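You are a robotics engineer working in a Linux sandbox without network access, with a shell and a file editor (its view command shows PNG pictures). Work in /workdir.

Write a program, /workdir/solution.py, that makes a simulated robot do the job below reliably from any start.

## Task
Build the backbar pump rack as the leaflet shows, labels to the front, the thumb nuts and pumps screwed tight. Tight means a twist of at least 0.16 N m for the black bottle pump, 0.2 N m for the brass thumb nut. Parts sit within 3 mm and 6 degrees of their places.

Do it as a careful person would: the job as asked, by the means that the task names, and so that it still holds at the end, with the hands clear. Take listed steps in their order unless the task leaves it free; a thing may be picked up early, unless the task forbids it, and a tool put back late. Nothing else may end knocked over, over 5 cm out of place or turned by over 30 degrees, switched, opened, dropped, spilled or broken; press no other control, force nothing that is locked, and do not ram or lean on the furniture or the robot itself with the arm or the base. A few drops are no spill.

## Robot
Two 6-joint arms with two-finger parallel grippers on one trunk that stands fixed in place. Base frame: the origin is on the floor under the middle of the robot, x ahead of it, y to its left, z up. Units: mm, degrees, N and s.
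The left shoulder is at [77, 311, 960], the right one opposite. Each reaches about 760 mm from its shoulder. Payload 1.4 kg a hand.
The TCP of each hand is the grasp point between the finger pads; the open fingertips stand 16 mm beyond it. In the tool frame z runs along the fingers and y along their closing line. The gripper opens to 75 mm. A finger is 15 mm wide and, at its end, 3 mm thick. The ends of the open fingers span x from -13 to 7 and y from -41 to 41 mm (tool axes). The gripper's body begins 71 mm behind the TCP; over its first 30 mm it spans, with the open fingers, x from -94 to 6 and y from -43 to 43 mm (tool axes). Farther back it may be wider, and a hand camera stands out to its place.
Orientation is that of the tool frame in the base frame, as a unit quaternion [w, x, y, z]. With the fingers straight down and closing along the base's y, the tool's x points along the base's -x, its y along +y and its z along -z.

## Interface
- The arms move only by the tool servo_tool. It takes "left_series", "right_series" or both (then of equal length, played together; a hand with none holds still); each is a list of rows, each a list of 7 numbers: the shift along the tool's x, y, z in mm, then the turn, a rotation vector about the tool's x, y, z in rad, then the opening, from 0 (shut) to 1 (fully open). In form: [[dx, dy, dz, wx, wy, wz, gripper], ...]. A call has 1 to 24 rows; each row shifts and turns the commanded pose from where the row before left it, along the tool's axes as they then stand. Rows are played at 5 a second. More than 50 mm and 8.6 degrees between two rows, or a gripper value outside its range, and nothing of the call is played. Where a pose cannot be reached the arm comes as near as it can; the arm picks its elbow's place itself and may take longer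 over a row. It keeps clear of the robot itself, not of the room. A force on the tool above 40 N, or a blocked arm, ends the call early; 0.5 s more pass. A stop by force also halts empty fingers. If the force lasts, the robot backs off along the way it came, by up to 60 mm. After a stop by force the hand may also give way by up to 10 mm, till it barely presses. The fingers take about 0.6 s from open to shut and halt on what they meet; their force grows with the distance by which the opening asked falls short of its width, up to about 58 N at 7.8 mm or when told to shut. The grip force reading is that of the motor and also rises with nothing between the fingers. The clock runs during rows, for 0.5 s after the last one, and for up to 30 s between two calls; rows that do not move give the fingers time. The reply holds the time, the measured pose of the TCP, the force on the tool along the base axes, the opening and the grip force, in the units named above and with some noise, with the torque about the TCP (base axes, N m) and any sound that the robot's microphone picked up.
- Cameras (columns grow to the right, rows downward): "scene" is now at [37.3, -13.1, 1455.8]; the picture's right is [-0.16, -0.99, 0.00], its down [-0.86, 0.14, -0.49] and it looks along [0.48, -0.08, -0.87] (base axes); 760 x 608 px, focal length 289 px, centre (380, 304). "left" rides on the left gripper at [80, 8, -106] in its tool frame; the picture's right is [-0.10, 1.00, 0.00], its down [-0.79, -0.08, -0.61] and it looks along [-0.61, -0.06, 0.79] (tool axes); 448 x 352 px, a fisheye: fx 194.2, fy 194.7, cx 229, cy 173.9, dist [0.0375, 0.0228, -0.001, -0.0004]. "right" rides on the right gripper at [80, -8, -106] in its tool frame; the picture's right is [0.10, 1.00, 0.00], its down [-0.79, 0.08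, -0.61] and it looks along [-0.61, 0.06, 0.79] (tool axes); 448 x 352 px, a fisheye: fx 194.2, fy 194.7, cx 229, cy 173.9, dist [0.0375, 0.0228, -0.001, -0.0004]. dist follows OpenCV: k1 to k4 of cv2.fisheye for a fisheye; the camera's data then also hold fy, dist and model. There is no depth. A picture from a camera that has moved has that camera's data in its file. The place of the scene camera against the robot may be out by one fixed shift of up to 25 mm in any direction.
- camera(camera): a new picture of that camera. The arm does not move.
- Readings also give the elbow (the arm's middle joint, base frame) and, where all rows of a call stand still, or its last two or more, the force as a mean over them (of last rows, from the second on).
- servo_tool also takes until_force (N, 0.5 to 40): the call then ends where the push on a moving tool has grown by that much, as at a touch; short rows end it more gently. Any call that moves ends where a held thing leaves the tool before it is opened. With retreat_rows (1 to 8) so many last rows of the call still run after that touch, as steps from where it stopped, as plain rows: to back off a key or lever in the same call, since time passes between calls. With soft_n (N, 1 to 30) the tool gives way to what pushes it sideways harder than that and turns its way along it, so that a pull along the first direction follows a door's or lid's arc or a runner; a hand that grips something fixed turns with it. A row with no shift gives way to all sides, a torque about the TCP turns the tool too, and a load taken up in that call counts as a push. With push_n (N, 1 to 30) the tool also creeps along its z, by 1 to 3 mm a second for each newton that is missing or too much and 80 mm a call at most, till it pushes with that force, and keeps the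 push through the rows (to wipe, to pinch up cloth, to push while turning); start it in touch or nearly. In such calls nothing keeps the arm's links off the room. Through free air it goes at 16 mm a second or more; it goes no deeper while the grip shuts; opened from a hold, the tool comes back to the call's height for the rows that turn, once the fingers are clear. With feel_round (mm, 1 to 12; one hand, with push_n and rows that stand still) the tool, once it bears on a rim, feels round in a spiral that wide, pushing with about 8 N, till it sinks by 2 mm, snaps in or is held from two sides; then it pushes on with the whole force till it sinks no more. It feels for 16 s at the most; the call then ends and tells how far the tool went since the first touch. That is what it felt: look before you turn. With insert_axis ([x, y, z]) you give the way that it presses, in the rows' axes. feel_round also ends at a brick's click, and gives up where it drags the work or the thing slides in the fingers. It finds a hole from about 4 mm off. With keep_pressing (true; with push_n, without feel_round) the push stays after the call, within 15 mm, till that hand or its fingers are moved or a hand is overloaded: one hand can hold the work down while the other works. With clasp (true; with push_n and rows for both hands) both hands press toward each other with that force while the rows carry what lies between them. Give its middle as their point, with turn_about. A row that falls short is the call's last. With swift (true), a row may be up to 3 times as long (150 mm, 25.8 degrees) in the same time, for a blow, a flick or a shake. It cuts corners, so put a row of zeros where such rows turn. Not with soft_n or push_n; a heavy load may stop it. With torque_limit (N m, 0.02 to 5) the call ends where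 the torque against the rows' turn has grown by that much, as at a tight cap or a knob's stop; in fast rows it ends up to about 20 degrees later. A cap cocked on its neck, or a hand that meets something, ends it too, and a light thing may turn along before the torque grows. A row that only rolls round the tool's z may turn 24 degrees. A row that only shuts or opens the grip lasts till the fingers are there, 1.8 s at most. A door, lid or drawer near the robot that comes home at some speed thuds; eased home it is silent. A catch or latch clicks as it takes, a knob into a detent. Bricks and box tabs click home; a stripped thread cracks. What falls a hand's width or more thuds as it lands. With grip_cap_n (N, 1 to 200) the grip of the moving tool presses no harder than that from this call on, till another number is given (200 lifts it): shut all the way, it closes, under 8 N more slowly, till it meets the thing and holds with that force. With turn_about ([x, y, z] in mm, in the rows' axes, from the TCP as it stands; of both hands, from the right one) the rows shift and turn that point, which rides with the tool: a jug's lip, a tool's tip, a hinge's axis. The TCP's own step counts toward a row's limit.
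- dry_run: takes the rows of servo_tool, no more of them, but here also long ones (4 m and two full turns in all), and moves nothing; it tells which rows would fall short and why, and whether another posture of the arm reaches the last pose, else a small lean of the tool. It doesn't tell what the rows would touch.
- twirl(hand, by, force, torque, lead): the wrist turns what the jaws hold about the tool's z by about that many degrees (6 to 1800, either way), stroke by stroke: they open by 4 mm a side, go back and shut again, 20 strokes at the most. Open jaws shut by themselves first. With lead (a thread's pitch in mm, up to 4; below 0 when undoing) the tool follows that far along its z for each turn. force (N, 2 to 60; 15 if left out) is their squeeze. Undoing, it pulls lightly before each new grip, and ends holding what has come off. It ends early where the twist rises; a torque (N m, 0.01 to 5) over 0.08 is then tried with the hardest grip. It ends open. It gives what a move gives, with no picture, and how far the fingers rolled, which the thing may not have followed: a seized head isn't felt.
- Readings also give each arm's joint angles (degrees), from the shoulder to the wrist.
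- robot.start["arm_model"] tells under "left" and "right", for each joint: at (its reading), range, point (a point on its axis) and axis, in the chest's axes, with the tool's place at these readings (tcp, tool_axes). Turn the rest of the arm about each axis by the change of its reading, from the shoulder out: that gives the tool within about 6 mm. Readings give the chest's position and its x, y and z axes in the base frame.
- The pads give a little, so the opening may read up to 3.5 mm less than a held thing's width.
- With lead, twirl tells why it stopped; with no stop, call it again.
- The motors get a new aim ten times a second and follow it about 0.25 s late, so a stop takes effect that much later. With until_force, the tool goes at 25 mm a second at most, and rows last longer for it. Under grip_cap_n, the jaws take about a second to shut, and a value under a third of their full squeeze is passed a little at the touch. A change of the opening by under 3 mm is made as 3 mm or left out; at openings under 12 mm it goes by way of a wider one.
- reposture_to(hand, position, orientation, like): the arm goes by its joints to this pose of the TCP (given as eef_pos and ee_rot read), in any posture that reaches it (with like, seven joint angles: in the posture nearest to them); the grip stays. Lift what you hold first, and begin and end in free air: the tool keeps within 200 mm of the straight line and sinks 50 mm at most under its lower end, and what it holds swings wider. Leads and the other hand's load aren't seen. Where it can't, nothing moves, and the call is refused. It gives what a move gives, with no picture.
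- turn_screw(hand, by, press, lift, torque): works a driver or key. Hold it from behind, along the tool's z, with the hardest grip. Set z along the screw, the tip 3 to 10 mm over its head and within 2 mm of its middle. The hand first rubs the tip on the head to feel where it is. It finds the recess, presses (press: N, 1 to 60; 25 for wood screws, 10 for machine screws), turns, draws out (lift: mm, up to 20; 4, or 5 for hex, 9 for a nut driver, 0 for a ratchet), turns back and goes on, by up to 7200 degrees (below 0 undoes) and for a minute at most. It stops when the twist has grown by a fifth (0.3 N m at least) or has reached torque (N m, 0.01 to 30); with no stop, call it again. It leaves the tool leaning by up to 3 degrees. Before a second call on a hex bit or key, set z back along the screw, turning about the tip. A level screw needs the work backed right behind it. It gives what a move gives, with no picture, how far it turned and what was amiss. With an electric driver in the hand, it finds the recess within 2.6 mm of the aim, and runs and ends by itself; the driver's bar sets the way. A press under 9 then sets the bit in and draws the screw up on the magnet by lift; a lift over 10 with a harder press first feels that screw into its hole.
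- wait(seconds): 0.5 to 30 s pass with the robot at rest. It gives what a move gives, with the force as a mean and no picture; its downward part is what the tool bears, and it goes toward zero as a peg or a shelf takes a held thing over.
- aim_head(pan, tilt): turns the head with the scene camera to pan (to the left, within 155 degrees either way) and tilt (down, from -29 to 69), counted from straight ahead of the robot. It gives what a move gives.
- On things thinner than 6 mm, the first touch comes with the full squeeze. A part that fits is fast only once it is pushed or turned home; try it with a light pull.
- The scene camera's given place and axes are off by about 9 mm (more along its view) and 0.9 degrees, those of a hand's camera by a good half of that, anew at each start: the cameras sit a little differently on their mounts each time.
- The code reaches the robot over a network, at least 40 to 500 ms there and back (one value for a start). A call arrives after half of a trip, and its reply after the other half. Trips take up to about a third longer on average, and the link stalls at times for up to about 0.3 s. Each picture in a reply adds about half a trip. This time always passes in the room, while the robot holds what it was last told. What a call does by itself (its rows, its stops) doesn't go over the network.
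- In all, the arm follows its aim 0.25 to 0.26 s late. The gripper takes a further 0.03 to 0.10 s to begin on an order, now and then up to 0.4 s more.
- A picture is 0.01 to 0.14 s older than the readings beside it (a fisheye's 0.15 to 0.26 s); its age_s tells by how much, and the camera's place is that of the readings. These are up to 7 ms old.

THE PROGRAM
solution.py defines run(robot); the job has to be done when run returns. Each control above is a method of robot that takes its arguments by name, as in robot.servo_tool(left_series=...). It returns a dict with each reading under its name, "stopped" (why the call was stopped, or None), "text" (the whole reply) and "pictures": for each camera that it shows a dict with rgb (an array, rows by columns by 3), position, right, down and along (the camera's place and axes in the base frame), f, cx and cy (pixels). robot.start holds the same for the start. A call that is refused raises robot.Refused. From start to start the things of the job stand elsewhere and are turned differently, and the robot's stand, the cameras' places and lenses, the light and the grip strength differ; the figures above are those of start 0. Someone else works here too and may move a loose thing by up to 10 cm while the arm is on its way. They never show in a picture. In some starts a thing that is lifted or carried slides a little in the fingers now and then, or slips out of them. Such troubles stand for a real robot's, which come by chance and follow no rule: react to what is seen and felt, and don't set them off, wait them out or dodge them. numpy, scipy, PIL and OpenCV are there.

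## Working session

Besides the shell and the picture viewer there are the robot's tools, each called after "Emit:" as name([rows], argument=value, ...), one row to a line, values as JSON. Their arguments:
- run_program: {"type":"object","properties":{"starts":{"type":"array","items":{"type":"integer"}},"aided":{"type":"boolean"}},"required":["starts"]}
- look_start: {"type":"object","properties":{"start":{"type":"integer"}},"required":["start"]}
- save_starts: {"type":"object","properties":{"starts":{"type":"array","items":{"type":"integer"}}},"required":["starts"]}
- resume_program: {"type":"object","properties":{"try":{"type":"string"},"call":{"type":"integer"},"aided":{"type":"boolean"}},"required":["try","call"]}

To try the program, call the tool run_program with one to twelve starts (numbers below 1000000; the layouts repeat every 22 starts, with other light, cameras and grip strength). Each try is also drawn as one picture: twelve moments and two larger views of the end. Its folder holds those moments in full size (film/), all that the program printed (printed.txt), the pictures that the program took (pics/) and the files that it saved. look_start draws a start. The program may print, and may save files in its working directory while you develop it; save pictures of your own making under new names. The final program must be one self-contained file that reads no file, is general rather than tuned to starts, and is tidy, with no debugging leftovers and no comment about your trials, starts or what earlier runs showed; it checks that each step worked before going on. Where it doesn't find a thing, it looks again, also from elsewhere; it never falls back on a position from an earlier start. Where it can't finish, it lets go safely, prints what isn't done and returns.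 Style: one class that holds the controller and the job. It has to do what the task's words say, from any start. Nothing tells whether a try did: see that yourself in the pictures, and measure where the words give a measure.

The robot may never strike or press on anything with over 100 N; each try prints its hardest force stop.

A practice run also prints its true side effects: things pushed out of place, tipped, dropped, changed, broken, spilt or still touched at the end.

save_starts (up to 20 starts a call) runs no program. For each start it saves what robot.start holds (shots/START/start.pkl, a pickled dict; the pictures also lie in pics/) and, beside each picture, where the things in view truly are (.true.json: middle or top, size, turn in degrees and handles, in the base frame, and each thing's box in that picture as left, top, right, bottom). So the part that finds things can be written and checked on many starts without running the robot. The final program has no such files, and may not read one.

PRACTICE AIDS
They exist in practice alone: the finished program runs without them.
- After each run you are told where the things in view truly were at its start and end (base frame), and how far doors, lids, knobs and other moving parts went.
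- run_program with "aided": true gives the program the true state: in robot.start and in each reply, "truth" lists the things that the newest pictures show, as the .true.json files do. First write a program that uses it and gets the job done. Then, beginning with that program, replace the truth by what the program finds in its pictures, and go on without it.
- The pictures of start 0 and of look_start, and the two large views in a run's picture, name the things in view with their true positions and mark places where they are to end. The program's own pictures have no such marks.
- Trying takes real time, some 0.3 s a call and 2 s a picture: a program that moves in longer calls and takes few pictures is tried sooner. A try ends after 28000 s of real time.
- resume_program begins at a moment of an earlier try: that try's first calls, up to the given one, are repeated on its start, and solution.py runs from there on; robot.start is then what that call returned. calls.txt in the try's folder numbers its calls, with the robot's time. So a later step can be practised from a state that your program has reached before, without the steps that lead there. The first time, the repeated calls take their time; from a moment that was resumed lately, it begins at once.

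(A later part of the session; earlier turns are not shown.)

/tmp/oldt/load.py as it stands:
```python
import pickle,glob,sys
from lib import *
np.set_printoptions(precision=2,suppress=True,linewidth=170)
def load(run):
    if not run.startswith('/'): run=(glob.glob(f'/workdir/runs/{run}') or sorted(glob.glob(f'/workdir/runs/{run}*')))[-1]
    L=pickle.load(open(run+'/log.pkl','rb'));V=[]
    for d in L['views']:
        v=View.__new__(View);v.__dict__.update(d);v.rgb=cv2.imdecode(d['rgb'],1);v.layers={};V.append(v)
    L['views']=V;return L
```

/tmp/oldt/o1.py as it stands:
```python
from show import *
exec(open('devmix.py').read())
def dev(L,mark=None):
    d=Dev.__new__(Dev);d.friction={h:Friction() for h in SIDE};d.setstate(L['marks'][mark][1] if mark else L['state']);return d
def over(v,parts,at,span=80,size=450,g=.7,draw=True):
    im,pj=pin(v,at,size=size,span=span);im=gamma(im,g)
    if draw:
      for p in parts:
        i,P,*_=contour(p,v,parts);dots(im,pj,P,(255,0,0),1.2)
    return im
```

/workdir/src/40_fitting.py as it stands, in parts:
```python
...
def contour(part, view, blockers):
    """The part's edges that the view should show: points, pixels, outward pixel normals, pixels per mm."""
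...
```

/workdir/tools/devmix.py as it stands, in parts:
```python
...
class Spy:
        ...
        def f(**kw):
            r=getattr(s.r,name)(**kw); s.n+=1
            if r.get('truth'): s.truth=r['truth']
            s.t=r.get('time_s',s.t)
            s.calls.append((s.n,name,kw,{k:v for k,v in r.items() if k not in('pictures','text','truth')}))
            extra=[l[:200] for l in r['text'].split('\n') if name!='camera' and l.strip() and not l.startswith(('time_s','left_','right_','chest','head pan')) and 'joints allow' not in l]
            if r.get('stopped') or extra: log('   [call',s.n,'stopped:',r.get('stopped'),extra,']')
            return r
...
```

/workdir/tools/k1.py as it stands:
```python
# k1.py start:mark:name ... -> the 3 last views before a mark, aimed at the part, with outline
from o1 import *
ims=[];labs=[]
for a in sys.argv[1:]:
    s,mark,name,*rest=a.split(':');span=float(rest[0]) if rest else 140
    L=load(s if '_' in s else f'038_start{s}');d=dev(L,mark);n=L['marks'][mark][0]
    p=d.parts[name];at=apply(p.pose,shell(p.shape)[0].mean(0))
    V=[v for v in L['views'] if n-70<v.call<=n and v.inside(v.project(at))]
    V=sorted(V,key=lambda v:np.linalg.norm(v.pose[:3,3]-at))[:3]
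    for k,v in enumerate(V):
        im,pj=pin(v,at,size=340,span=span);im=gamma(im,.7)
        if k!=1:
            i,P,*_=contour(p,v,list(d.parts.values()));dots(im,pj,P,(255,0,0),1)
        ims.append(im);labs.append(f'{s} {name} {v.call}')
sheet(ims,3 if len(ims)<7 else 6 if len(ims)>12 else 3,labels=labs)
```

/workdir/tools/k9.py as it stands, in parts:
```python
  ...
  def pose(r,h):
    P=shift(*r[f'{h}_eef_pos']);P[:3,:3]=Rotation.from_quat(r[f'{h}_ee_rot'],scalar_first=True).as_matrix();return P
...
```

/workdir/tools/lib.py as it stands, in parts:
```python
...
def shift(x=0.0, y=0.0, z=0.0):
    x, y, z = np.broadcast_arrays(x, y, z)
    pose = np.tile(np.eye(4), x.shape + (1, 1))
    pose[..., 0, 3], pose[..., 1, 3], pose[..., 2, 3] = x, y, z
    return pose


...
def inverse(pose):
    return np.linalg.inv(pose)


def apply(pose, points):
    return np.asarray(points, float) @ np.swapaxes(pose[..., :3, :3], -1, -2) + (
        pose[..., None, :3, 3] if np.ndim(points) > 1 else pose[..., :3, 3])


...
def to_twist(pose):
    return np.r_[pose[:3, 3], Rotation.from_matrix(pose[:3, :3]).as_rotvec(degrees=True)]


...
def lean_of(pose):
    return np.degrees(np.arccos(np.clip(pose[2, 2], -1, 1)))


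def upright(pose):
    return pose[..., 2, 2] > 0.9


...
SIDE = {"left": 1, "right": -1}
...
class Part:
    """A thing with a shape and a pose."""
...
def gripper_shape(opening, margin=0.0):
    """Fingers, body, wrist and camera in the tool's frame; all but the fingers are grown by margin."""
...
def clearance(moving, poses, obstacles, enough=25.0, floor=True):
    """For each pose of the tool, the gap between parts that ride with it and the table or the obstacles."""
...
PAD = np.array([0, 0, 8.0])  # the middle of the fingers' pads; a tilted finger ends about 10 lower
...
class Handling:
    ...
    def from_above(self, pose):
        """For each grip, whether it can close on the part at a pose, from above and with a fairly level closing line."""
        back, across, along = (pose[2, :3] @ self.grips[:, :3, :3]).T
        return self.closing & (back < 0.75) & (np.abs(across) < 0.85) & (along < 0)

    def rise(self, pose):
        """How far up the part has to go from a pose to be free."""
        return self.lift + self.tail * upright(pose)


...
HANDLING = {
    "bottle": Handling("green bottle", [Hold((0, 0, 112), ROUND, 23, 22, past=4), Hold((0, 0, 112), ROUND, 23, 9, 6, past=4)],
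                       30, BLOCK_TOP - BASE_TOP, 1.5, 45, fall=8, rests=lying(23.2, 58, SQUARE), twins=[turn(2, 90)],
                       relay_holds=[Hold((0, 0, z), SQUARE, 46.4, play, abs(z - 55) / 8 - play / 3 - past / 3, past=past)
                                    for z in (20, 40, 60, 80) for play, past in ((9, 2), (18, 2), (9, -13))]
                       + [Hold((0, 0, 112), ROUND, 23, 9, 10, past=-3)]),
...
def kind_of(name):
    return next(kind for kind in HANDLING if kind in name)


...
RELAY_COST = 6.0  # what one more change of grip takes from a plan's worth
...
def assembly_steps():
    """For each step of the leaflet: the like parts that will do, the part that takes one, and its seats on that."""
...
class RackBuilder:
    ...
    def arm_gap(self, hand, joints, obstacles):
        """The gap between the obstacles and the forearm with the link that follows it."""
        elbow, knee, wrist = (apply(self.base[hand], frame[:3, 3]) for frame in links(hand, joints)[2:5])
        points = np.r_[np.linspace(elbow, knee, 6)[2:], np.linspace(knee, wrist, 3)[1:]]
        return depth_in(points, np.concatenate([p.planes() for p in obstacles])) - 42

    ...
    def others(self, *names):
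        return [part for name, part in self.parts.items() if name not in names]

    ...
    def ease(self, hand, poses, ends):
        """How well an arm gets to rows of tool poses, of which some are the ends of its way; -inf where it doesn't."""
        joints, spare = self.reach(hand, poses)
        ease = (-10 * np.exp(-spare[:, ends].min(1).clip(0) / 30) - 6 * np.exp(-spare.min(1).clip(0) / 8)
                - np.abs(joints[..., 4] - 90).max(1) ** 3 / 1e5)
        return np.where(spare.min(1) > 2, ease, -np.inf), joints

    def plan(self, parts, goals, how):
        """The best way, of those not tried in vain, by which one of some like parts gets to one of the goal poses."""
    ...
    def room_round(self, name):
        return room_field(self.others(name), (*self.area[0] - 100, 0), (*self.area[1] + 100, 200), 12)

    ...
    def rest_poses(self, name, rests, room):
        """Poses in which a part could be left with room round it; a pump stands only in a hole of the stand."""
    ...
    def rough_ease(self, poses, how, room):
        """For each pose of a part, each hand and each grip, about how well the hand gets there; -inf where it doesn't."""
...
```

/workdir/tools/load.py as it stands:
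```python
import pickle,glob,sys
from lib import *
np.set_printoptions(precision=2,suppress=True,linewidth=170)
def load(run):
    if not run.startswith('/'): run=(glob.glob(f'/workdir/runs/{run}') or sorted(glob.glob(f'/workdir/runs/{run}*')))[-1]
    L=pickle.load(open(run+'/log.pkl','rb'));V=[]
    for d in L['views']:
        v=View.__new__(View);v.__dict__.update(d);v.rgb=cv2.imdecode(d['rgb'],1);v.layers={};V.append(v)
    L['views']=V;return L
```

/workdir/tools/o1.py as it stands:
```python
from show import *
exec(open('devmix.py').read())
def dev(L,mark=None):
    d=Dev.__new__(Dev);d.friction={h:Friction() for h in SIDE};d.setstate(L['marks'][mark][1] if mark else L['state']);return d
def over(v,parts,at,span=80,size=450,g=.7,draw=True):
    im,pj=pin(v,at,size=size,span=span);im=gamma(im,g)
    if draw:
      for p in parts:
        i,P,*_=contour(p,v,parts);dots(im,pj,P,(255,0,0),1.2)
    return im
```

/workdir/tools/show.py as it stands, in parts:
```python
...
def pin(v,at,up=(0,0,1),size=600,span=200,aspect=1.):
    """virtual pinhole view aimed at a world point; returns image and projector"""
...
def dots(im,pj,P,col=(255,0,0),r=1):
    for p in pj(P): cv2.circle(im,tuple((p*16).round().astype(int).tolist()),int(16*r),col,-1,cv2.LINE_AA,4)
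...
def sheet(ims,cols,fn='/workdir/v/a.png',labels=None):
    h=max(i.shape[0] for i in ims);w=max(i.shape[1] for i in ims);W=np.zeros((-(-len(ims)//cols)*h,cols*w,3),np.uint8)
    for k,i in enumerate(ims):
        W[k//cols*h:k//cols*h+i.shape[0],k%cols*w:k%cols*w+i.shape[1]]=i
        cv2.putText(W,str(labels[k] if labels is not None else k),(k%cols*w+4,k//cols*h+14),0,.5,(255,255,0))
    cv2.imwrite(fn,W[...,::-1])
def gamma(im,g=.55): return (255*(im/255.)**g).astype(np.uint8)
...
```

View /workdir/v/a.png

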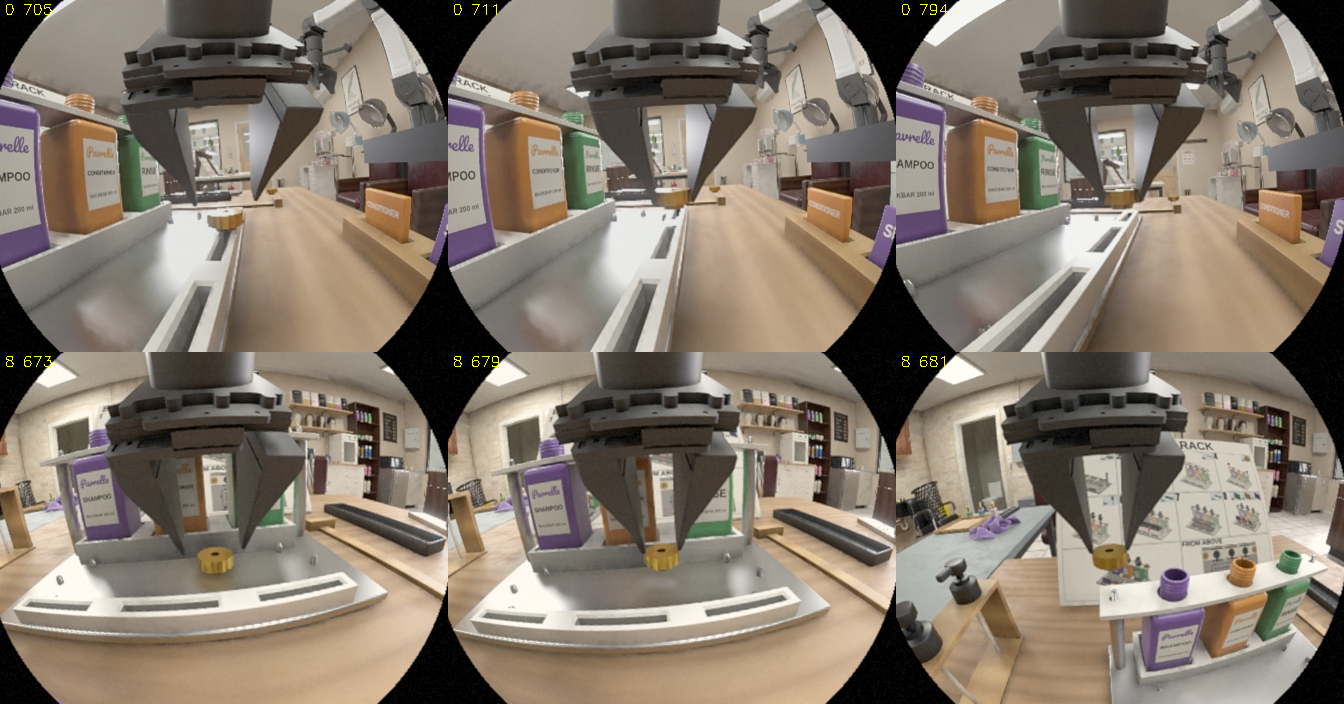

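```bash
cd /workdir/tools && cat > k3.py <<'EOF'
from load import *
for s,cs in (('038_start0',(708,709,710,791,792,793)),('038_start8',(676,677,678))):
    L=load(s)
    for n,name,kw,r in L['calls']:
        if n in cs: print(s,n,name,r['left_eef_pos'],r['left_opening'],r['left_finger_force'],r['left_ft_force'],[x for x in kw if 'series' not in x])
EOF
python3 k3.py; cd ..; for d in runs/036_start* runs/038_start{0,2,5,8,41}; do echo $d $(grep -A2 "closed" $d/log.txt | grep "in hand nut" | awk -F'[][]' '{split($2,a," "); split($1,b," "); printf "(%s %s z%s) ", b[1],b[7],a[3]}'); done
```

```text
038_start0 708 servo_tool [509.0, -55.2, 778.4] 40.9 0.1 [-2.8, 1.1, 1.1] []
038_start0 709 servo_tool [508.9, -55.5, 778.3] 24.1 45.9 [-3.9, 2.3, 2.7] ['grip_cap_n']
038_start0 710 servo_tool [506.0, -53.3, 794.9] 24.1 45.8 [-0.4, -0.5, -2.1] []
038_start0 791 servo_tool [508.2, -53.0, 778.0] 41.2 0.0 [-2.4, 0.4, 1.7] []
038_start0 792 servo_tool [508.3, -52.9, 778.0] 23.7 45.5 [-1.9, 0.7, 1.7] ['grip_cap_n']
038_start0 793 servo_tool [503.8, -50.6, 794.6] 23.7 45.3 [-0.5, -0.3, -2.0] []
038_start8 676 servo_tool [510.6, -7.1, 764.5] 41.0 0.1 [-0.9, 1.1, 0.0] []
038_start8 677 servo_tool [510.4, -7.4, 764.3] 23.7 49.7 [-2.5, 1.4, 0.8] ['grip_cap_n']
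038_start8 678 servo_tool [510.5, -6.8, 787.2] 23.2 50.4 [-3.3, 0.7, -1.8] []
runs/036_start22 (219 0.55 z1.74) (221 0.48 z1.81) (428 0.51 z1.58) (430 0.45 z1.6)
runs/036_start23 (183 0.54 z0.83) (186 0.45 z0.8) (286 0.61 z1.03) (288 0.56 z1.04)
runs/036_start25
runs/036_start27 (253 0.37 z-0.19) (253 0.43 z-1.76) (277 0.53 z1.31) (279 0.38 z1.28) (441 0.45 z0.16) (443 0.55 z0.11)
runs/036_start29 (202 0.54 z1.74) (204 0.44 z1.81) (330 0.51 z-1.3) (332 0.44 z0.53)
runs/036_start32 (509 0.89 z2.12) (511 0.81 z1.98) (531 0.43 z-1.81) (533 0.52 z-1.75) (781 0.87 z3.28) (783 0.78 z3.26)
runs/036_start34 (191 0.49 z-0.32) (194 0.45 z-0.13) (292 0.69 z-0.36) (295 0.6 z-0.38)
runs/036_start35 (203 0.55 z2.04) (205 0.5 z2.07) (323 0.45 z1.01) (444 0.27 z0.74) (444 0.26 z-1.84)
runs/036_start37 (187 0.48 z-0.24) (189 0.39 z-0.34) (288 0.45 z0.35) (291 0.37 z0.35)
runs/036_start39 (178 0.46 z1.31) (180 0.39 z1.22) (451 0.73 z1.38) (453 0.56 z1.28)
runs/036_start40 (183 0.51 z0.68) (186 0.5 z0.79) (288 0.91 z1.01) (291 0.61 z1.17) (314 0.68 z0.94) (316 0.67 z0.97)
runs/036_start41 (523 0.31 z0.38) (523 0.38 z-2.23) (677 0.8 z1.06) (679 0.66 z1.03) (700 0.38 z-1.92) (700 0.43 z-1.95)
runs/038_start0 (623 0.3 z0.52) (623 0.31 z0.48) (711 0.12 z-1.67) (711 0.17 z-1.48) (794 0.18 z0.01) (794 0.17 z-0.08)
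runs/038_start2 (575 0.47 z0.34) (639 0.6 z1.59) (641 0.45 z1.49) (665 0.58 z0.1) (667 0.65 z0.09)
runs/038_start5 (715 0.5 z0.94) (717 0.4 z0.91) (740 0.22 z-0.24) (740 0.25 z-0.21)
runs/038_start8 (612 0.3 z1.25) (612 0.51 z-1.05) (679 0.13 z-0.98) (679 0.57 z-7.68)
runs/038_start41 (500 0.42 z0.11)
```

```bash
cd /workdir/tools && cat > k4.py <<'EOF'
from o1 import *
ims=[]
for s,mark,c in (('038_start0','trouble 5 1',711),('038_start0','trouble 5 2',794)):
    L=load(s);d=dev(L,mark);v=min(L['views'],key=lambda v:abs(v.call-c));h=d.held['left']
    p=Part('n',h.shape,v.pose@inverse(v.mount)@h.taken);at=apply(p.pose,(0,0,6))
    print(p.pose[:3,3],to_twist(h.taken@h.grip))
    for draw in (0,1):
        im,pj=pin(v,at,size=340,span=70);im=gamma(im,.7)
        if draw:
            i,P,*_=contour(p,v,[]);dots(im,pj,P,(255,0,0),1.3)
        ims.append(im)
sheet(ims,4)
EOF
rm -f ../v/a.png; python3 k4.py; cat ../src/40_fitting.py | sed -n 1,125p
```

```text
[-70.6  -23.6   35.13] [-0.94 -0.04 -0.58 -0.3  -0.43 -1.7 ]
[-72.49 -21.29  34.67] [-0.19 -0.13  0.07 -0.92 -0.89 -0.26]
# ------------------------------------------------------------------ fitting shapes to pictures

BLOOM = 0.58  # pixels by which a bright face eats into a black one


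def ramp(value, start, end):
    return np.clip((value - start) / (end - start), 0, 1)


def likeness(rgb, colour):
    """How well pixels go with a colour, from 0 to 1."""
    red, green, blue = np.moveaxis(np.log(rgb.astype(np.float32) + 6), -1, 0)
    warm, cool = red - green, blue - green
    if colour == "purple":
        return ramp(cool, -0.05, 0.25) * ramp(warm, 0.08, 0.22)
    if colour == "green":
        return ramp(warm, 0.0, -0.25) * ramp(cool, -0.1, -0.25)
    if colour == "orange":
        lit = ramp(np.exp(red) - np.exp(blue), 105, 135) * ramp(np.exp(red) - np.exp(green), 40, 58)
        return np.maximum(lit, ramp(warm - cool, 0.72, 1.0) * ramp(warm, 0.27, 0.35))
    if colour == "tan":
        return ramp(warm - cool, 0.4, 0.68)
    if colour == "brass":
        return np.maximum(ramp(cool + 1.5 * warm, -0.1, -0.3) * ramp(warm, -0.15, -0.05), 0.5 * ramp(green, 5.4, 5.5))
    if colour == "wood":
        return ramp(warm - cool, 0.25, 0.45)
    grey = ramp(np.hypot(warm, cool), 0.3, 0.17)
    if colour == "black":
        return ramp(green, 4.9, 4.4) * np.maximum(grey, ramp(green, 4.1, 3.6))
    return grey * (ramp(green, 4.3, 4.9) if colour == "white" else ramp(green, 3.7, 4.2))


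def hidden(points, eye, planes, own=False):
    """Whether solids lie between points and the eye; own solids don't hide what lies in them."""
    if not len(planes) or not len(points):
        return np.zeros(len(points), bool)
    flat = planes.reshape(-1, 4).astype(np.float32)
    outside = points.astype(np.float32) @ flat[:, :3].T - flat[:, 3]
    rate = unit(eye - points).astype(np.float32) @ flat[:, :3].T
    meet = (-outside / np.where(np.abs(rate) < 1e-6, 1e-6, rate)).reshape(len(points), *planes.shape[:2])
    entering = (rate <= -1e-6).reshape(meet.shape)
    enter, leave = np.where(entering, meet, -1e6).max(2), np.where(entering, 1e6, meet).min(2)
    distance = np.linalg.norm(eye - points, axis=1, keepdims=True)
    return np.any((enter < leave) & ((enter if own else leave) > 0.8) & (enter < distance) & (leave < distance), 1)


def contour(part, view, blockers):
    """The part's edges that the view should show: points, pixels, outward pixel normals, pixels per mm."""
    samples, eye = part.shape.samples, view.pose[:3, 3]
    direction, face, other = (samples[:, i:i + 3] @ part.pose[:3, :3].T for i in (3, 6, 9))
    axis, radius = apply(part.pose, samples[:, :3]), samples[:, 12]
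    out = unit(np.cross(direction, eye - axis))
    out *= np.where(np.sum(out * (face * (radius[:, None] >= 0) + other), 1, keepdims=True) < 0, -1, 1)
    facing = [np.sum(f * unit(eye - axis - radius[:, None] * f), 1) for f in (face, other)]
    shows = np.select([radius > 0, radius < 0], [facing[0] * facing[1] <= 0, facing[0] > 0.25], np.maximum(*facing) > 0.05)
    slope = np.clip(radius / np.linalg.norm(np.cross(direction, eye - axis), axis=1), 0, 0.9)[:, None]
    toward = unit(eye - axis - direction * np.sum(direction * (eye - axis), 1, keepdims=True))
    points = axis + radius[:, None] * (out * np.sqrt(1 - slope ** 2) + toward * slope)
    pixels = view.project(points)
    index = np.flatnonzero(shows & view.inside(pixels))
    index = index[~hidden(points[index], eye, part.planes(-0.3), own=True)]
    others = [b.planes(-0.3) for b in blockers if b is not part] + [view.blind]
    index = index[~hidden(points[index], eye, np.concatenate(others))]
    points, pixels = points[index], pixels[index]
    motion = np.stack([view.project(points + 0.05 * e) - pixels for e in np.eye(3)], -1) / 0.05
    along = np.einsum("nij,nj->ni", motion, direction[index])
    normal = unit(along[:, ::-1] * [1, -1])
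    gain = np.einsum("ni,nij->nj", normal, motion)
    sign = np.where(np.sum(gain * out[index], 1, keepdims=True) < 0, -1, 1)
    return index, points, pixels, normal * sign, gain * sign


def edge_strength(view, pixels, normal, reach, colour):
    """How much of an edge there is at half-pixel steps across each sample."""
    steps = np.arange(-2 * reach - 4, 2 * reach + 5)[None, :, None] / 2
    across = (pixels[:, None] + steps * normal[:, None]).astype(np.float32)
    along = (normal[:, None, ::-1] * [1, -1]).astype(np.float32)
    rgb = view.rgb.astype(np.float32)
    profile = sum(cv2.remap(rgb, across + k * along, None, cv2.INTER_CUBIC, borderMode=cv2.BORDER_REPLICATE)
                  for k in (-1.1, 0, 1.1)).clip(0) / 3
    slope = 2 * np.sqrt(np.mean(ndimage.gaussian_filter1d(profile, 1.1, axis=1, order=1) ** 2, 2))[:, 4:-4]
    peak = np.ones(slope.shape, bool)
    peak[:, [0, -1]] = False
    peak[:, 1:-1] = (slope[:, 1:-1] >= slope[:, :-2]) & (slope[:, 1:-1] > slope[:, 2:])
    before, after = np.roll(slope, 1, 1), np.roll(slope, -1, 1)
    place = steps[:, 4:-4, 0] + 0.25 * (before - after) / np.minimum(before + after - 2 * slope, -1e-6)
    light = profile.mean(2) + 1
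    place += BLOOM * (light[:, 7:-1] - light[:, 1:-7]) / (light[:, 7:-1] + light[:, 1:-7])
    gate = likeness(profile, "tan" if colour == "orange" else colour) if colour else np.ones(light.shape)
    gate = (0.15 + 0.85 * np.maximum(gate[:, 1:-7], gate[:, 2:-6])) * view.inside(across[:, 4:-4])
    return np.where(peak, place, 0), peak * gate * slope ** 2 / (slope ** 2 + 7 ** 2) * (slope > 2.5)


def fit(loose, parts, views, blockers=(), rounds=3):
    """Moves what is loose till the parts' edges lie on those in the views.

    loose lists groups as (parts or views, the frame they move in, spread of that twist).
    Gives for each part the share and the number of its samples that were found, and the twists' doubt.
    """
    spread = np.concatenate([group[2] for group in loose]) + 1e-4
    state, random = np.zeros(len(spread)), np.random.default_rng(0)
    for stage in range(rounds):
        sights = [(part, view, *contour(part, view, list(parts) + list(blockers))) for part in parts for view in views]
        sights = [s for s in sights if len(s[2])]
        if not sights:
            return np.zeros(len(parts)), np.zeros(len(parts)), spread
        slope = np.concatenate([np.hstack([
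            (any(part is m for m in members) - any(view is m for m in members))
            * np.c_[gain @ frame[:3, :3], np.radians(np.cross(points - frame[:3, 3], gain)) @ frame[:3, :3]]
            for members, frame, _ in loose]) for part, view, _, points, _, _, gain in sights])
        width = np.percentile(np.linalg.norm(slope * spread, axis=1), 80) if stage == 0 else 0
        reach = int(np.clip(2.5 * width + 3, 3 if stage > 1 else 5, 40))
        place, strength = map(np.concatenate, zip(*[
            edge_strength(view, pixels, normal, reach, part.shape.colour) for part, view, _, _, pixels, normal, _ in sights]))
        step = search(slope, strength, spread, width, random) if width > 0.8 else np.zeros(len(spread))
        for blur in (1.2, 1.0, 0.8, 0.6, 0.5, 0.5):
            miss = place - (slope @ step)[:, None]
            belief = strength * np.exp(-0.5 * (miss / blur) ** 2)
            best = belief.argmax(1)[:, None]
            weight, miss = (np.take_along_axis(a, best, 1)[:, 0] for a in (belief, miss))
            normal = slope.T @ (weight[:, None] * slope) + np.diag(spread ** -2)
            step += np.linalg.solve(normal, slope.T @ (weight * miss) - (state + step) / spread ** 2)
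        state += step
        for (members, frame, _), twist in zip(loose, step.reshape(-1, 6)):
            for member in members:
```

View /workdir/v/a.png

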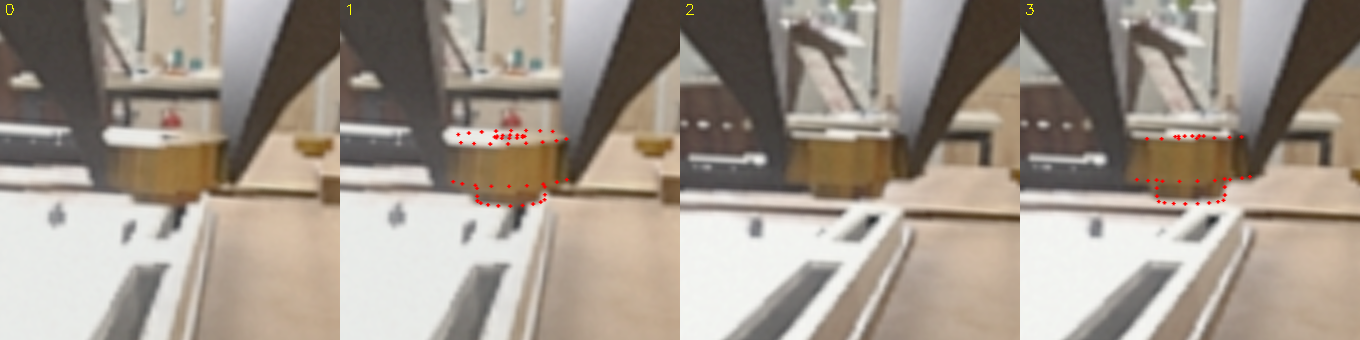

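```bash
cd /workdir/tools && sed -i "s/V=\[v for v in L\['views'\] if n-70<v.call<=n and/V=[v for v in L['views'] if n-50<v.call<=n and/" k1.py; rm -f ../v/a.png; OMP_NUM_THREADS=1 python3 k1.py "32:recovered 4 1:keeper:330" "14:recovered 3 1:pump 3:220" "3:recovered 4 1:purple tag:130" "7:recovered 7 1:grate:300" 2>&1 | tail -3; grep MARK ../runs/038_start{14,3,7}/log.txt | grep recovered | cut -c1-70 | tr '\n' ';'
```

```text
../runs/038_start14/log.txt:MARK recovered 3 1 call 175;../runs/038_start14/log.txt:MARK recovered 3 2 call 216;../runs/038_start14/log.txt:MARK recovered 3 3 call 256;../runs/038_start14/log.txt:MARK recovered 3 4 call 296;../runs/038_start14/log.txt:MARK recovered 3 1 call 491;../runs/038_start14/log.txt:MARK recovered 3 2 call 617;../runs/038_start14/log.txt:MARK recovered 3 3 call 755;../runs/038_start3/log.txt:MARK recovered 3 1 call 172;../runs/038_start3/log.txt:MARK recovered 4 1 call 298;../runs/038_start3/log.txt:MARK recovered 4 2 call 339;../runs/038_start3/log.txt:MARK recovered 4 3 call 379;../runs/038_start3/log.txt:MARK recovered 4 4 call 419;../runs/038_start3/log.txt:MARK recovered 4 1 call 485;../runs/038_start3/log.txt:MARK recovered 4 2 call 528;../runs/038_start3/log.txt:MARK recovered 4 3 call 568;../runs/038_start3/log.txt:MARK recovered 4 4 call 608;../runs/038_start3/log.txt:MARK recovered 4 1 call 676;../runs/038_start7/log.txt:MARK recovered 3 1 call 174;../runs/038_start7/log.txt:MARK recovered 4 1 call 266;../runs/038_start7/log.txt:MARK recovered 5 1 call 359;../runs/038_start7/log.txt:MARK recovered 5 2 call 433;../runs/038_start7/log.txt:MARK recovered 5 3 call 503;../runs/038_start7/log.txt:MARK recovered 6 1 call 683;../runs/038_start7/log.txt:MARK recovered 7 1 call 798;../runs/038_start7/log.txt:MARK recovered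 7 2 call 846;../runs/038_start7/log.txt:MARK recovered 7 3 call 889;
```

View /workdir/v/a.png

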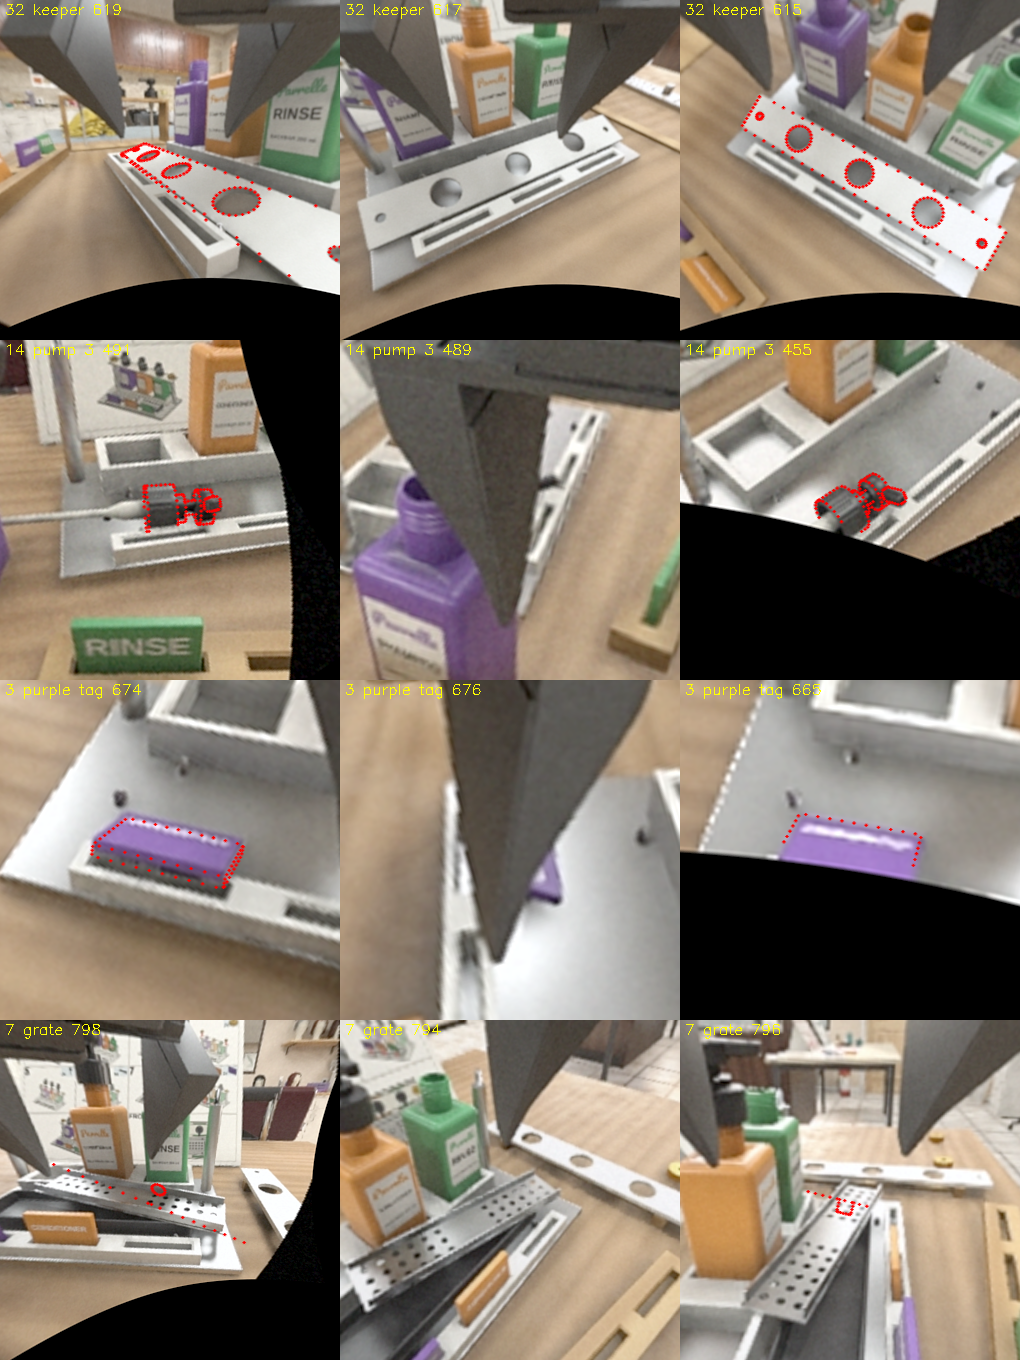

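```bash
cd /workdir/tools && cat > k5.py <<'EOF'
from o1 import *
def why(d,name,how):
    p=d.parts[name];others=d.others(name)
    print(name,'pose',to_twist(p.pose),'lean',lean_of(p.pose).round(),'lowest gap',clearance([Part('x',p.shape,np.eye(4))],[p.pose],others)[0])
    rows=np.flatnonzero(how.from_above(p.pose))
    for hand in SIDE:
        take=p.pose@how.grips[rows];poses=np.stack([take,shift(z=15)@take@shift(z=-25),shift(z=how.rise(p.pose))@take],1)
        e,j=d.ease(hand,poses,[0]);ok=np.flatnonzero(np.isfinite(e));out=[]
        for i in ok:
            g=Part('g',gripper_shape(round(how.openings[rows[i]]),2),np.eye(4))
            c=clearance([g],poses[i,:2],others).min()
            if c>-3:
                worst=min(others,key=lambda o:clearance([g],poses[i,:2],[o],floor=False).min()).name
                out.append((round(c,1),round(e[i],1),how.widths[rows[i]],apply(how.grips[rows[i]],PAD).round(),round(180-lean_of(take[i])),worst,round(d.arm_gap(hand,j[i,0],others))))
        out.sort(key=lambda o:-o[0]);print(' ',hand,len(rows),'reach',len(ok),'clear',sum(o[0]>.5 for o in out));[print('    ',*o) for o in out[:4]]
if __name__=='__main__':
  for a in sys.argv[1:]:
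    s,mark,name=a.split(':');L=load(s if '_' in s else f'038_start{s}');d=dev(L,mark);print('==',a)
    why(d,name,HANDLING[kind_of(name)].relay)
    room=d.room_round(name);print('  rest poses',len(d.rest_poses(name,HANDLING[kind_of(name)].rests,room)))
EOF
OMP_NUM_THREADS=1 python3 k5.py "32:recovered 4 1:keeper" "18:recovered 3 1:keeper" "14:recovered 3 2:pump 3" "3:recovered 4 2:purple tag" "41:recovered 5 1:nut 1" "2:recovered 5 1:nut 1"
```

```text
== 32:recovered 4 1:keeper
keeper pose [-28.16  -0.98  14.95   0.06 -18.99   0.37] lean 19.0 lowest gap -0.8499536514282227
  left 768 reach 251 clear 0
     -0.8 -2.0 40.0 [  0. 108.  11.] 19 rack 65
     -1.0 -8.8 40.0 [  0. 108.  11.] 35 rack -8
     -1.1 -3.2 40.0 [ 0. 36. 11.] 21 rack 64
     -1.3 -10.0 40.0 [ 0.  0. 11.] 21 rack 64
  right 768 reach 457 clear 0
     -0.2 -1.6 40.0 [   0. -108.    5.] 40 rack 58
     -0.3 -2.9 40.0 [   0. -108.    5.] 50 rack 73
     -0.4 -1.5 40.0 [   0. -108.    5.] 30 rack 82
     -0.4 -1.2 40.0 [   0. -108.    5.] 30 rack 39
  rest poses 0
== 18:recovered 3 1:keeper
keeper pose [-27.69   0.01  13.98  -0.01 -15.67   0.1 ] lean 16.0 lowest gap -1.148508906364441
  left 768 reach 0 clear 0
  right 768 reach 428 clear 0
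     -0.1 -1.7 40.0 [   0. -108.    5.] 40 rack 68
     -0.1 -1.5 40.0 [   0. -108.    5.] 40 rack 47
     -0.1 -2.5 40.0 [   0. -108.    5.] 50 rack 66
     -0.2 -1.7 40.0 [   0. -108.    5.] 30 rack 80
  rest poses 6
== 14:recovered 3 2:pump 3
pump 3 pose [-41.55  79.22  23.77  89.57  23.32 -32.74] lean 91.0 lowest gap -0.0100250244140625
  left 816 reach 377 clear 15
     6.3 -0.8 4.6 [  0.   0. -40.] 9 rack 49
     6.0 -1.0 4.6 [  0.   0. -40.] 14 rack 48
     5.8 -0.6 4.6 [  0.   0. -40.] 13 rack 37
     5.2 -0.9 4.6 [  0.   0. -40.] 24 rack 51
  right 816 reach 152 clear 9
     5.5 -6.4 4.6 [  0.   0. -40.] 41 rack 25
     5.2 -4.5 4.6 [  0.   0. -40.] 32 rack 47
     5.1 -2.2 4.6 [  0.   0. -40.] 42 rack 48
     3.0 -3.2 4.6 [  0.   0. -40.] 39 rack 56
  rest poses 81
== 3:recovered 4 2:purple tag
purple tag pose [-64.54  72.7   25.74  -0.18 116.15   0.33] lean 116.0 lowest gap 0.11831927299499512
  left 340 reach 95 clear 11
     6.0 -0.8 50.0 [-9.  0. 24.] 24 rack 54
     5.6 -1.0 50.0 [-9.  0. 24.] 34 rack 75
     4.7 -1.0 50.0 [-9.  0. 12.] 34 rack 85
     4.3 -0.8 50.0 [-9.  0. 12.] 24 rack 59
  right 340 reach 67 clear 6
     5.6 -3.3 50.0 [-9.  0. 24.] 34 rack 75
     4.7 -3.3 50.0 [-9.  0. 12.] 34 rack 85
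     4.3 -9.0 50.0 [-9.  0. 12.] 24 rack 59
     3.9 -4.2 50.0 [-9.  0. 12.] 44 rack 101
  rest poses 492
== 41:recovered 5 1:nut 1
nut 1 pose [  5.03   7.65  19.7   48.96 -90.   -82.12] lean 91.0 lowest gap -0.3552870750427246
  left 1245 reach 277 clear 0
     -0.5 -0.5 25.5 [0. 0. 9.] 41 rack 60
     -1.0 -0.5 25.5 [ 0.  0. 13.] 41 rack 64
     -1.9 -0.4 25.5 [0. 0. 9.] 51 green tag 67
     -2.0 -0.5 25.5 [0. 0. 9.] 51 green tag 81
  right 1245 reach 241 clear 0
     -2.5 -4.7 25.5 [0. 0. 9.] 46 rack 78
     -2.7 -5.8 25.5 [0. 0. 9.] 37 rack 55
     -2.7 -5.6 25.5 [0. 0. 9.] 30 rack 74
  rest poses 2520
== 2:recovered 5 1:nut 1
nut 1 pose [-26.87  15.61   3.11   0.    -0.   -54.64] lean 0.0 lowest gap -3.099182367324829
  left 1620 reach 580 clear 0
     0.1 -5.8 25.5 [ 0.  0. 12.] 10 rack 63
     0.1 -5.0 25.5 [ 0.  0. 12.] 10 rack 50
     -0.2 -4.7 25.5 [ 0.  0. 12.] 20 rack 82
     -0.8 -5.5 25.5 [ 0.  0. 12.] 20 rack 67
  right 1620 reach 457 clear 0
     0.1 -9.7 25.5 [ 0.  0. 12.] 10 rack 60
     0.1 -6.8 25.5 [ 0.  0. 12.] 10 rack 70
     -0.2 -5.7 25.5 [ 0.  0. 12.] 20 rack 81
     -0.6 -8.5 25.5 [ 0.  0. 12.] 20 rack 81
  rest poses 2520
```

```bash
cd /workdir/tools && cat > k6.py <<'EOF'
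from o1 import *
def relay(d,name,step):
    names,host,seats=assembly_steps()[step];how=HANDLING[kind_of(name)];relay=how.relay;goals=d.parts[host].pose@seats;part=d.parts[name]
    room=d.room_round(name);stops=d.rest_poses(name,how.rests,room);ready=upright(stops)|(not how.stands)
    worth,there=np.full(len(stops),-np.inf),d.rough_ease(stops,relay,room)
    last=d.rough_ease(shift(z=how.depth)@goals,how,room).max(0)-how.penalties+10
    worth[ready]=(d.rough_ease(stops[ready],how,room)+last).max((1,2));f=lambda a:int(np.isfinite(a).sum())
    print('stops',len(stops),'upright',upright(stops).sum(),'last',f(last),'worth0',f(worth))
    for _ in range(3):
        onward=(there+worth[:,None,None]).max(0)-relay.penalties-RELAY_COST;worth=np.maximum(worth,(there+onward).max((1,2)));print(' worth',f(worth))
    here=d.rough_ease([part.pose],relay,room)-relay.penalties
    total=worth+(there+here).max((1,2))/2;print('here',f(here),'total',f(total),'there+here',f((there+here).max((1,2))))
    for k in np.argsort(-total)[:5]: print(total[k],to_twist(stops[k]),d.plan([part],stops[[k]],relay) is not None)
for a in sys.argv[1:]:
    s,mark,name,step=a.split(':');L=load(s if '_' in s else f'038_start{s}');d=dev(L,mark);print('==',a);relay(d,name,int(step))
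EOF
OMP_NUM_THREADS=1 python3 k6.py "14:recovered 3 2:pump 3:7" "3:recovered 4 2:purple tag:11"; sed -n 1,127p ../src/60_survey.py
```

```text
== 14:recovered 3 2:pump 3:7
stops 81 upright 12 last 147 worth0 9
 worth 49
 worth 78
 worth 78
here 47 total 0 there+here 0
-inf [-86.85 283.36 103.32   0.     0.   179.9 ] False
-inf [ -86.85  283.36  103.32   -0.     -0.   -150.1 ] False
-inf [ -86.85  283.36  103.32   -0.     -0.   -120.1 ] False
-inf [-86.85 283.36 103.32  -0.     0.   -90.1 ] False
-inf [-86.85 283.36 103.32  -0.     0.   -60.1 ] False
== 3:recovered 4 2:purple tag:11
stops 492 upright 180 last 124 worth0 290
 worth 492
 worth 492
 worth 492
here 19 total 3 there+here 3
-18.479771073920503 [-41.1   -0.16   9.02  -0.    90.05   0.11] False
-18.698028918368593 [-41.16  44.84   9.07  -0.    90.05   0.11] False
-20.4418528638909 [-41.05 -45.16   8.97  -0.    90.05   0.11] False
-inf [  73.32 -390.7     2.3    90.73  -52.38   90.73] False
-inf [  66.74 -397.28    2.3   110.4   -29.58  110.4 ] False
    # -------------------------------------------------------------- finding things

    def reframe(self, pose, views):
        """Makes a pose the origin."""
        for hand in SIDE:
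            self.base[hand] = inverse(pose) @ self.base[hand]
        for thing in list(views) + list(self.parts.values()):
            thing.pose = inverse(pose) @ thing.pose

    def others(self, *names):
        return [part for name, part in self.parts.items() if name not in names]

    def blockers(self, *names):
        """What may hide the named parts."""
        return self.others(*names) + [TABLE]

    def find(self, name, views, height=0.0, middle=(40, 0), reach=(280, 440), yaws=None, least=0.0):
        """Looks for a part that stands upright at a height, wherever no other part is."""
        shape, others = SHAPES[name.rstrip(" 123")], self.blockers(name)
        length, width = np.ptp(shape.skin, axis=0)[[1, 0]]
        yaws = np.arange(0, 180, 4 if length > 100 else 15 if length > 1.5 * width else 22.5) if yaws is None else yaws
        known = [part for part in others if part.shape.colour]
        best, most = None, least
        for score, pose in guesses(views, shape, height, known, middle, reach, yaws):
            part = Part(name, shape, pose)
            (share,), (count,), _ = fit([([part], pose, [3, 3, 1, 0, 0, 2 + 400 / length])], [part], views, others)
            core = apply(part.pose, template(shape)[0])
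            free = all(depth_in(core, other.planes()) > -1 for other in known)
            if free and score > 0.08 and share > 0.18 and score * share > most:
                best, most = part, score * share
        if best is None:
            raise Trouble(f"the {name} is not in sight")
        self.parts[name] = best
        self.say("found", name, most, to_twist(best.pose))
        best.pose = flat_pose(*best.pose[:3, 3], wrap(yaw_of(best.pose), 180))
        if "bottle" in name or "pump" in name:
            self.find_turn(best, views, np.arange(0, 180 if "bottle" in name else 360, 22.5))
            self.find_print(best, views)
        return best

    def find_turn(self, part, views, turns):
        """Tries turns of a part about its axis, for its label or its nozzle, and keeps the best."""
        trials = [Part(part.name, part.shape, pose) for pose in part.pose @ turn(2, turns)]
        spread, others = [1, 1, 0.5, 0, 0, 7.5], self.blockers(part.name)
        fits = [fit([([trial], trial.pose, spread)], [trial], views, others, 2) for trial in trials]
        score = [count[0] * share[0] for share, count, _ in fits]
        part.pose = trials[np.argmax(score)].pose

    def find_print(self, part, views):
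        """Of the poses that share a part's outline, takes that in which its print shows, or else the one right way up."""
        def worth(pose):
            return print_shown(Part(part.name, part.shape, pose), views, self.blockers(part.name)) + 0.02 * pose[2, 2]

        part.pose = max(part.pose @ HANDLING[kind_of(part.name)].twins, key=worth)

    def scene_view(self):
        view = View(self.robot.camera(camera="scene")["pictures"]["scene"])
        view.pose = self.base["left"] @ view.pose
        return view

    def set_support(self, name, carried, views):
        """Puts the stand or the holder under the row of three that it carries."""
        row = np.array([self.parts[n].pose[:2, 3] for n in carried])
        along = np.linalg.svd(row - row.mean(0))[2][0]
        pose = flat_pose(*row.mean(0), 0, wrap(np.degrees(np.arctan2(along[1], along[0])) - 90 * (name == "holder"), 180))
        self.parts[name] = Part(name, SHAPES[name], pose)

    def survey(self):
        for hand in SIDE:
            self.swing(hand, PARKED)
        self.resync(hand)
        scene = self.scene_view()
        score, pose = guesses([scene], SHAPES["rack"], 0, [], (500, 0), (300, 600), np.arange(-60, 61, 5), 1, 6)[0]
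        self.reframe(pose, [])
        tours = {hand: self.take_tour(hand) for hand in SIDE}
        for hand in SIDE:
            self.find_mount(hand, tours[hand])
        views = tours["left"] + tours["right"]
        self.calibrate(views)
        for aside in (8, -8):
            with contextlib.suppress(Trouble):
                return self.find_all(views)
            views += [view for hand in SIDE for view in self.take_tour(hand, aside)]
        self.find_all(views)

    def find_all(self, views):
        rack = Part("rack", SHAPES["rack"], guesses(views, SHAPES["rack"], 0, [], (0, 0), (70, 70), np.arange(-12, 13, 2), 1)[0][1])
        for spread in ([5, 5, 7, 0.5, 0.7, 1.5], [1, 1, 1, 0.5, 0.5, 0.5]):
            share = fit([([rack], rack.pose, spread)], [rack], views)[0][0]
        self.say("rack", share)
        if share < 0.4:
            raise Trouble("the rack is not in sight")
        self.parts = {"rack": rack, "deck": Part("deck", SHAPES["deck"], self.base["right"])}
        self.reframe(rack.pose, views)
        self.find("leaflet", views, 0, (150, 0), (60, 120), np.arange(-12, 13, 3))
        pumps, tags = [f"pump {n}" for n in (1, 2, 3)], [f"{colour} tag" for colour in COLOURS]
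        for name in pumps:
            self.find(name, views, STAND_TOP, yaws=np.arange(0, 360, 45))
        self.set_support("stand", pumps, views)
        for colour in COLOURS:
            self.find(f"{colour} bottle", views, yaws=np.arange(0, 90, 22.5))
        keeper = self.find("keeper", views, REST_TOP)
        self.parts["rest"] = Part("rest", SHAPES["rest"], keeper.pose @ shift(z=-REST_TOP))
        for name in ("pan", "grate"):
            self.find(name, views)
        for name in tags:
            self.find(name, views, HOLDER_FLOOR)
        self.set_support("holder", tags, views)
        holder = self.parts["holder"]
        fit([([holder], holder.pose, [2, 2, 0.5, 0, 0, 1.5])], [holder], views, self.blockers("holder"))
        for name in tags:
            slot = np.round(apply(inverse(holder.pose), self.parts[name].pose[:3, 3])[1] / PITCH)
            self.parts[name].pose = holder.pose @ shift(0, slot * PITCH, HOLDER_FLOOR)
        for name in ("nut 1", "nut 2"):
            self.find(name, views, yaws=[0])
        for name, part in self.parts.items():
            if name not in ("rest", "rack", "deck", *tags):
                fit([([part], part.pose, [1.5, 1.5, 1, 0, 0, 2])], [part], views, self.blockers(name))
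        self.mark_area()

    def mark_area(self):
        """Notes the corners of that part of the table over which the parts are spread."""
        points = np.concatenate([apply(part.pose, part.shape.skin) for part in self.others("leaflet", "deck")])
        self.area = np.array([points.min(0)[:2], points.max(0)[:2]])

    def say(self, *words):
        pass
```

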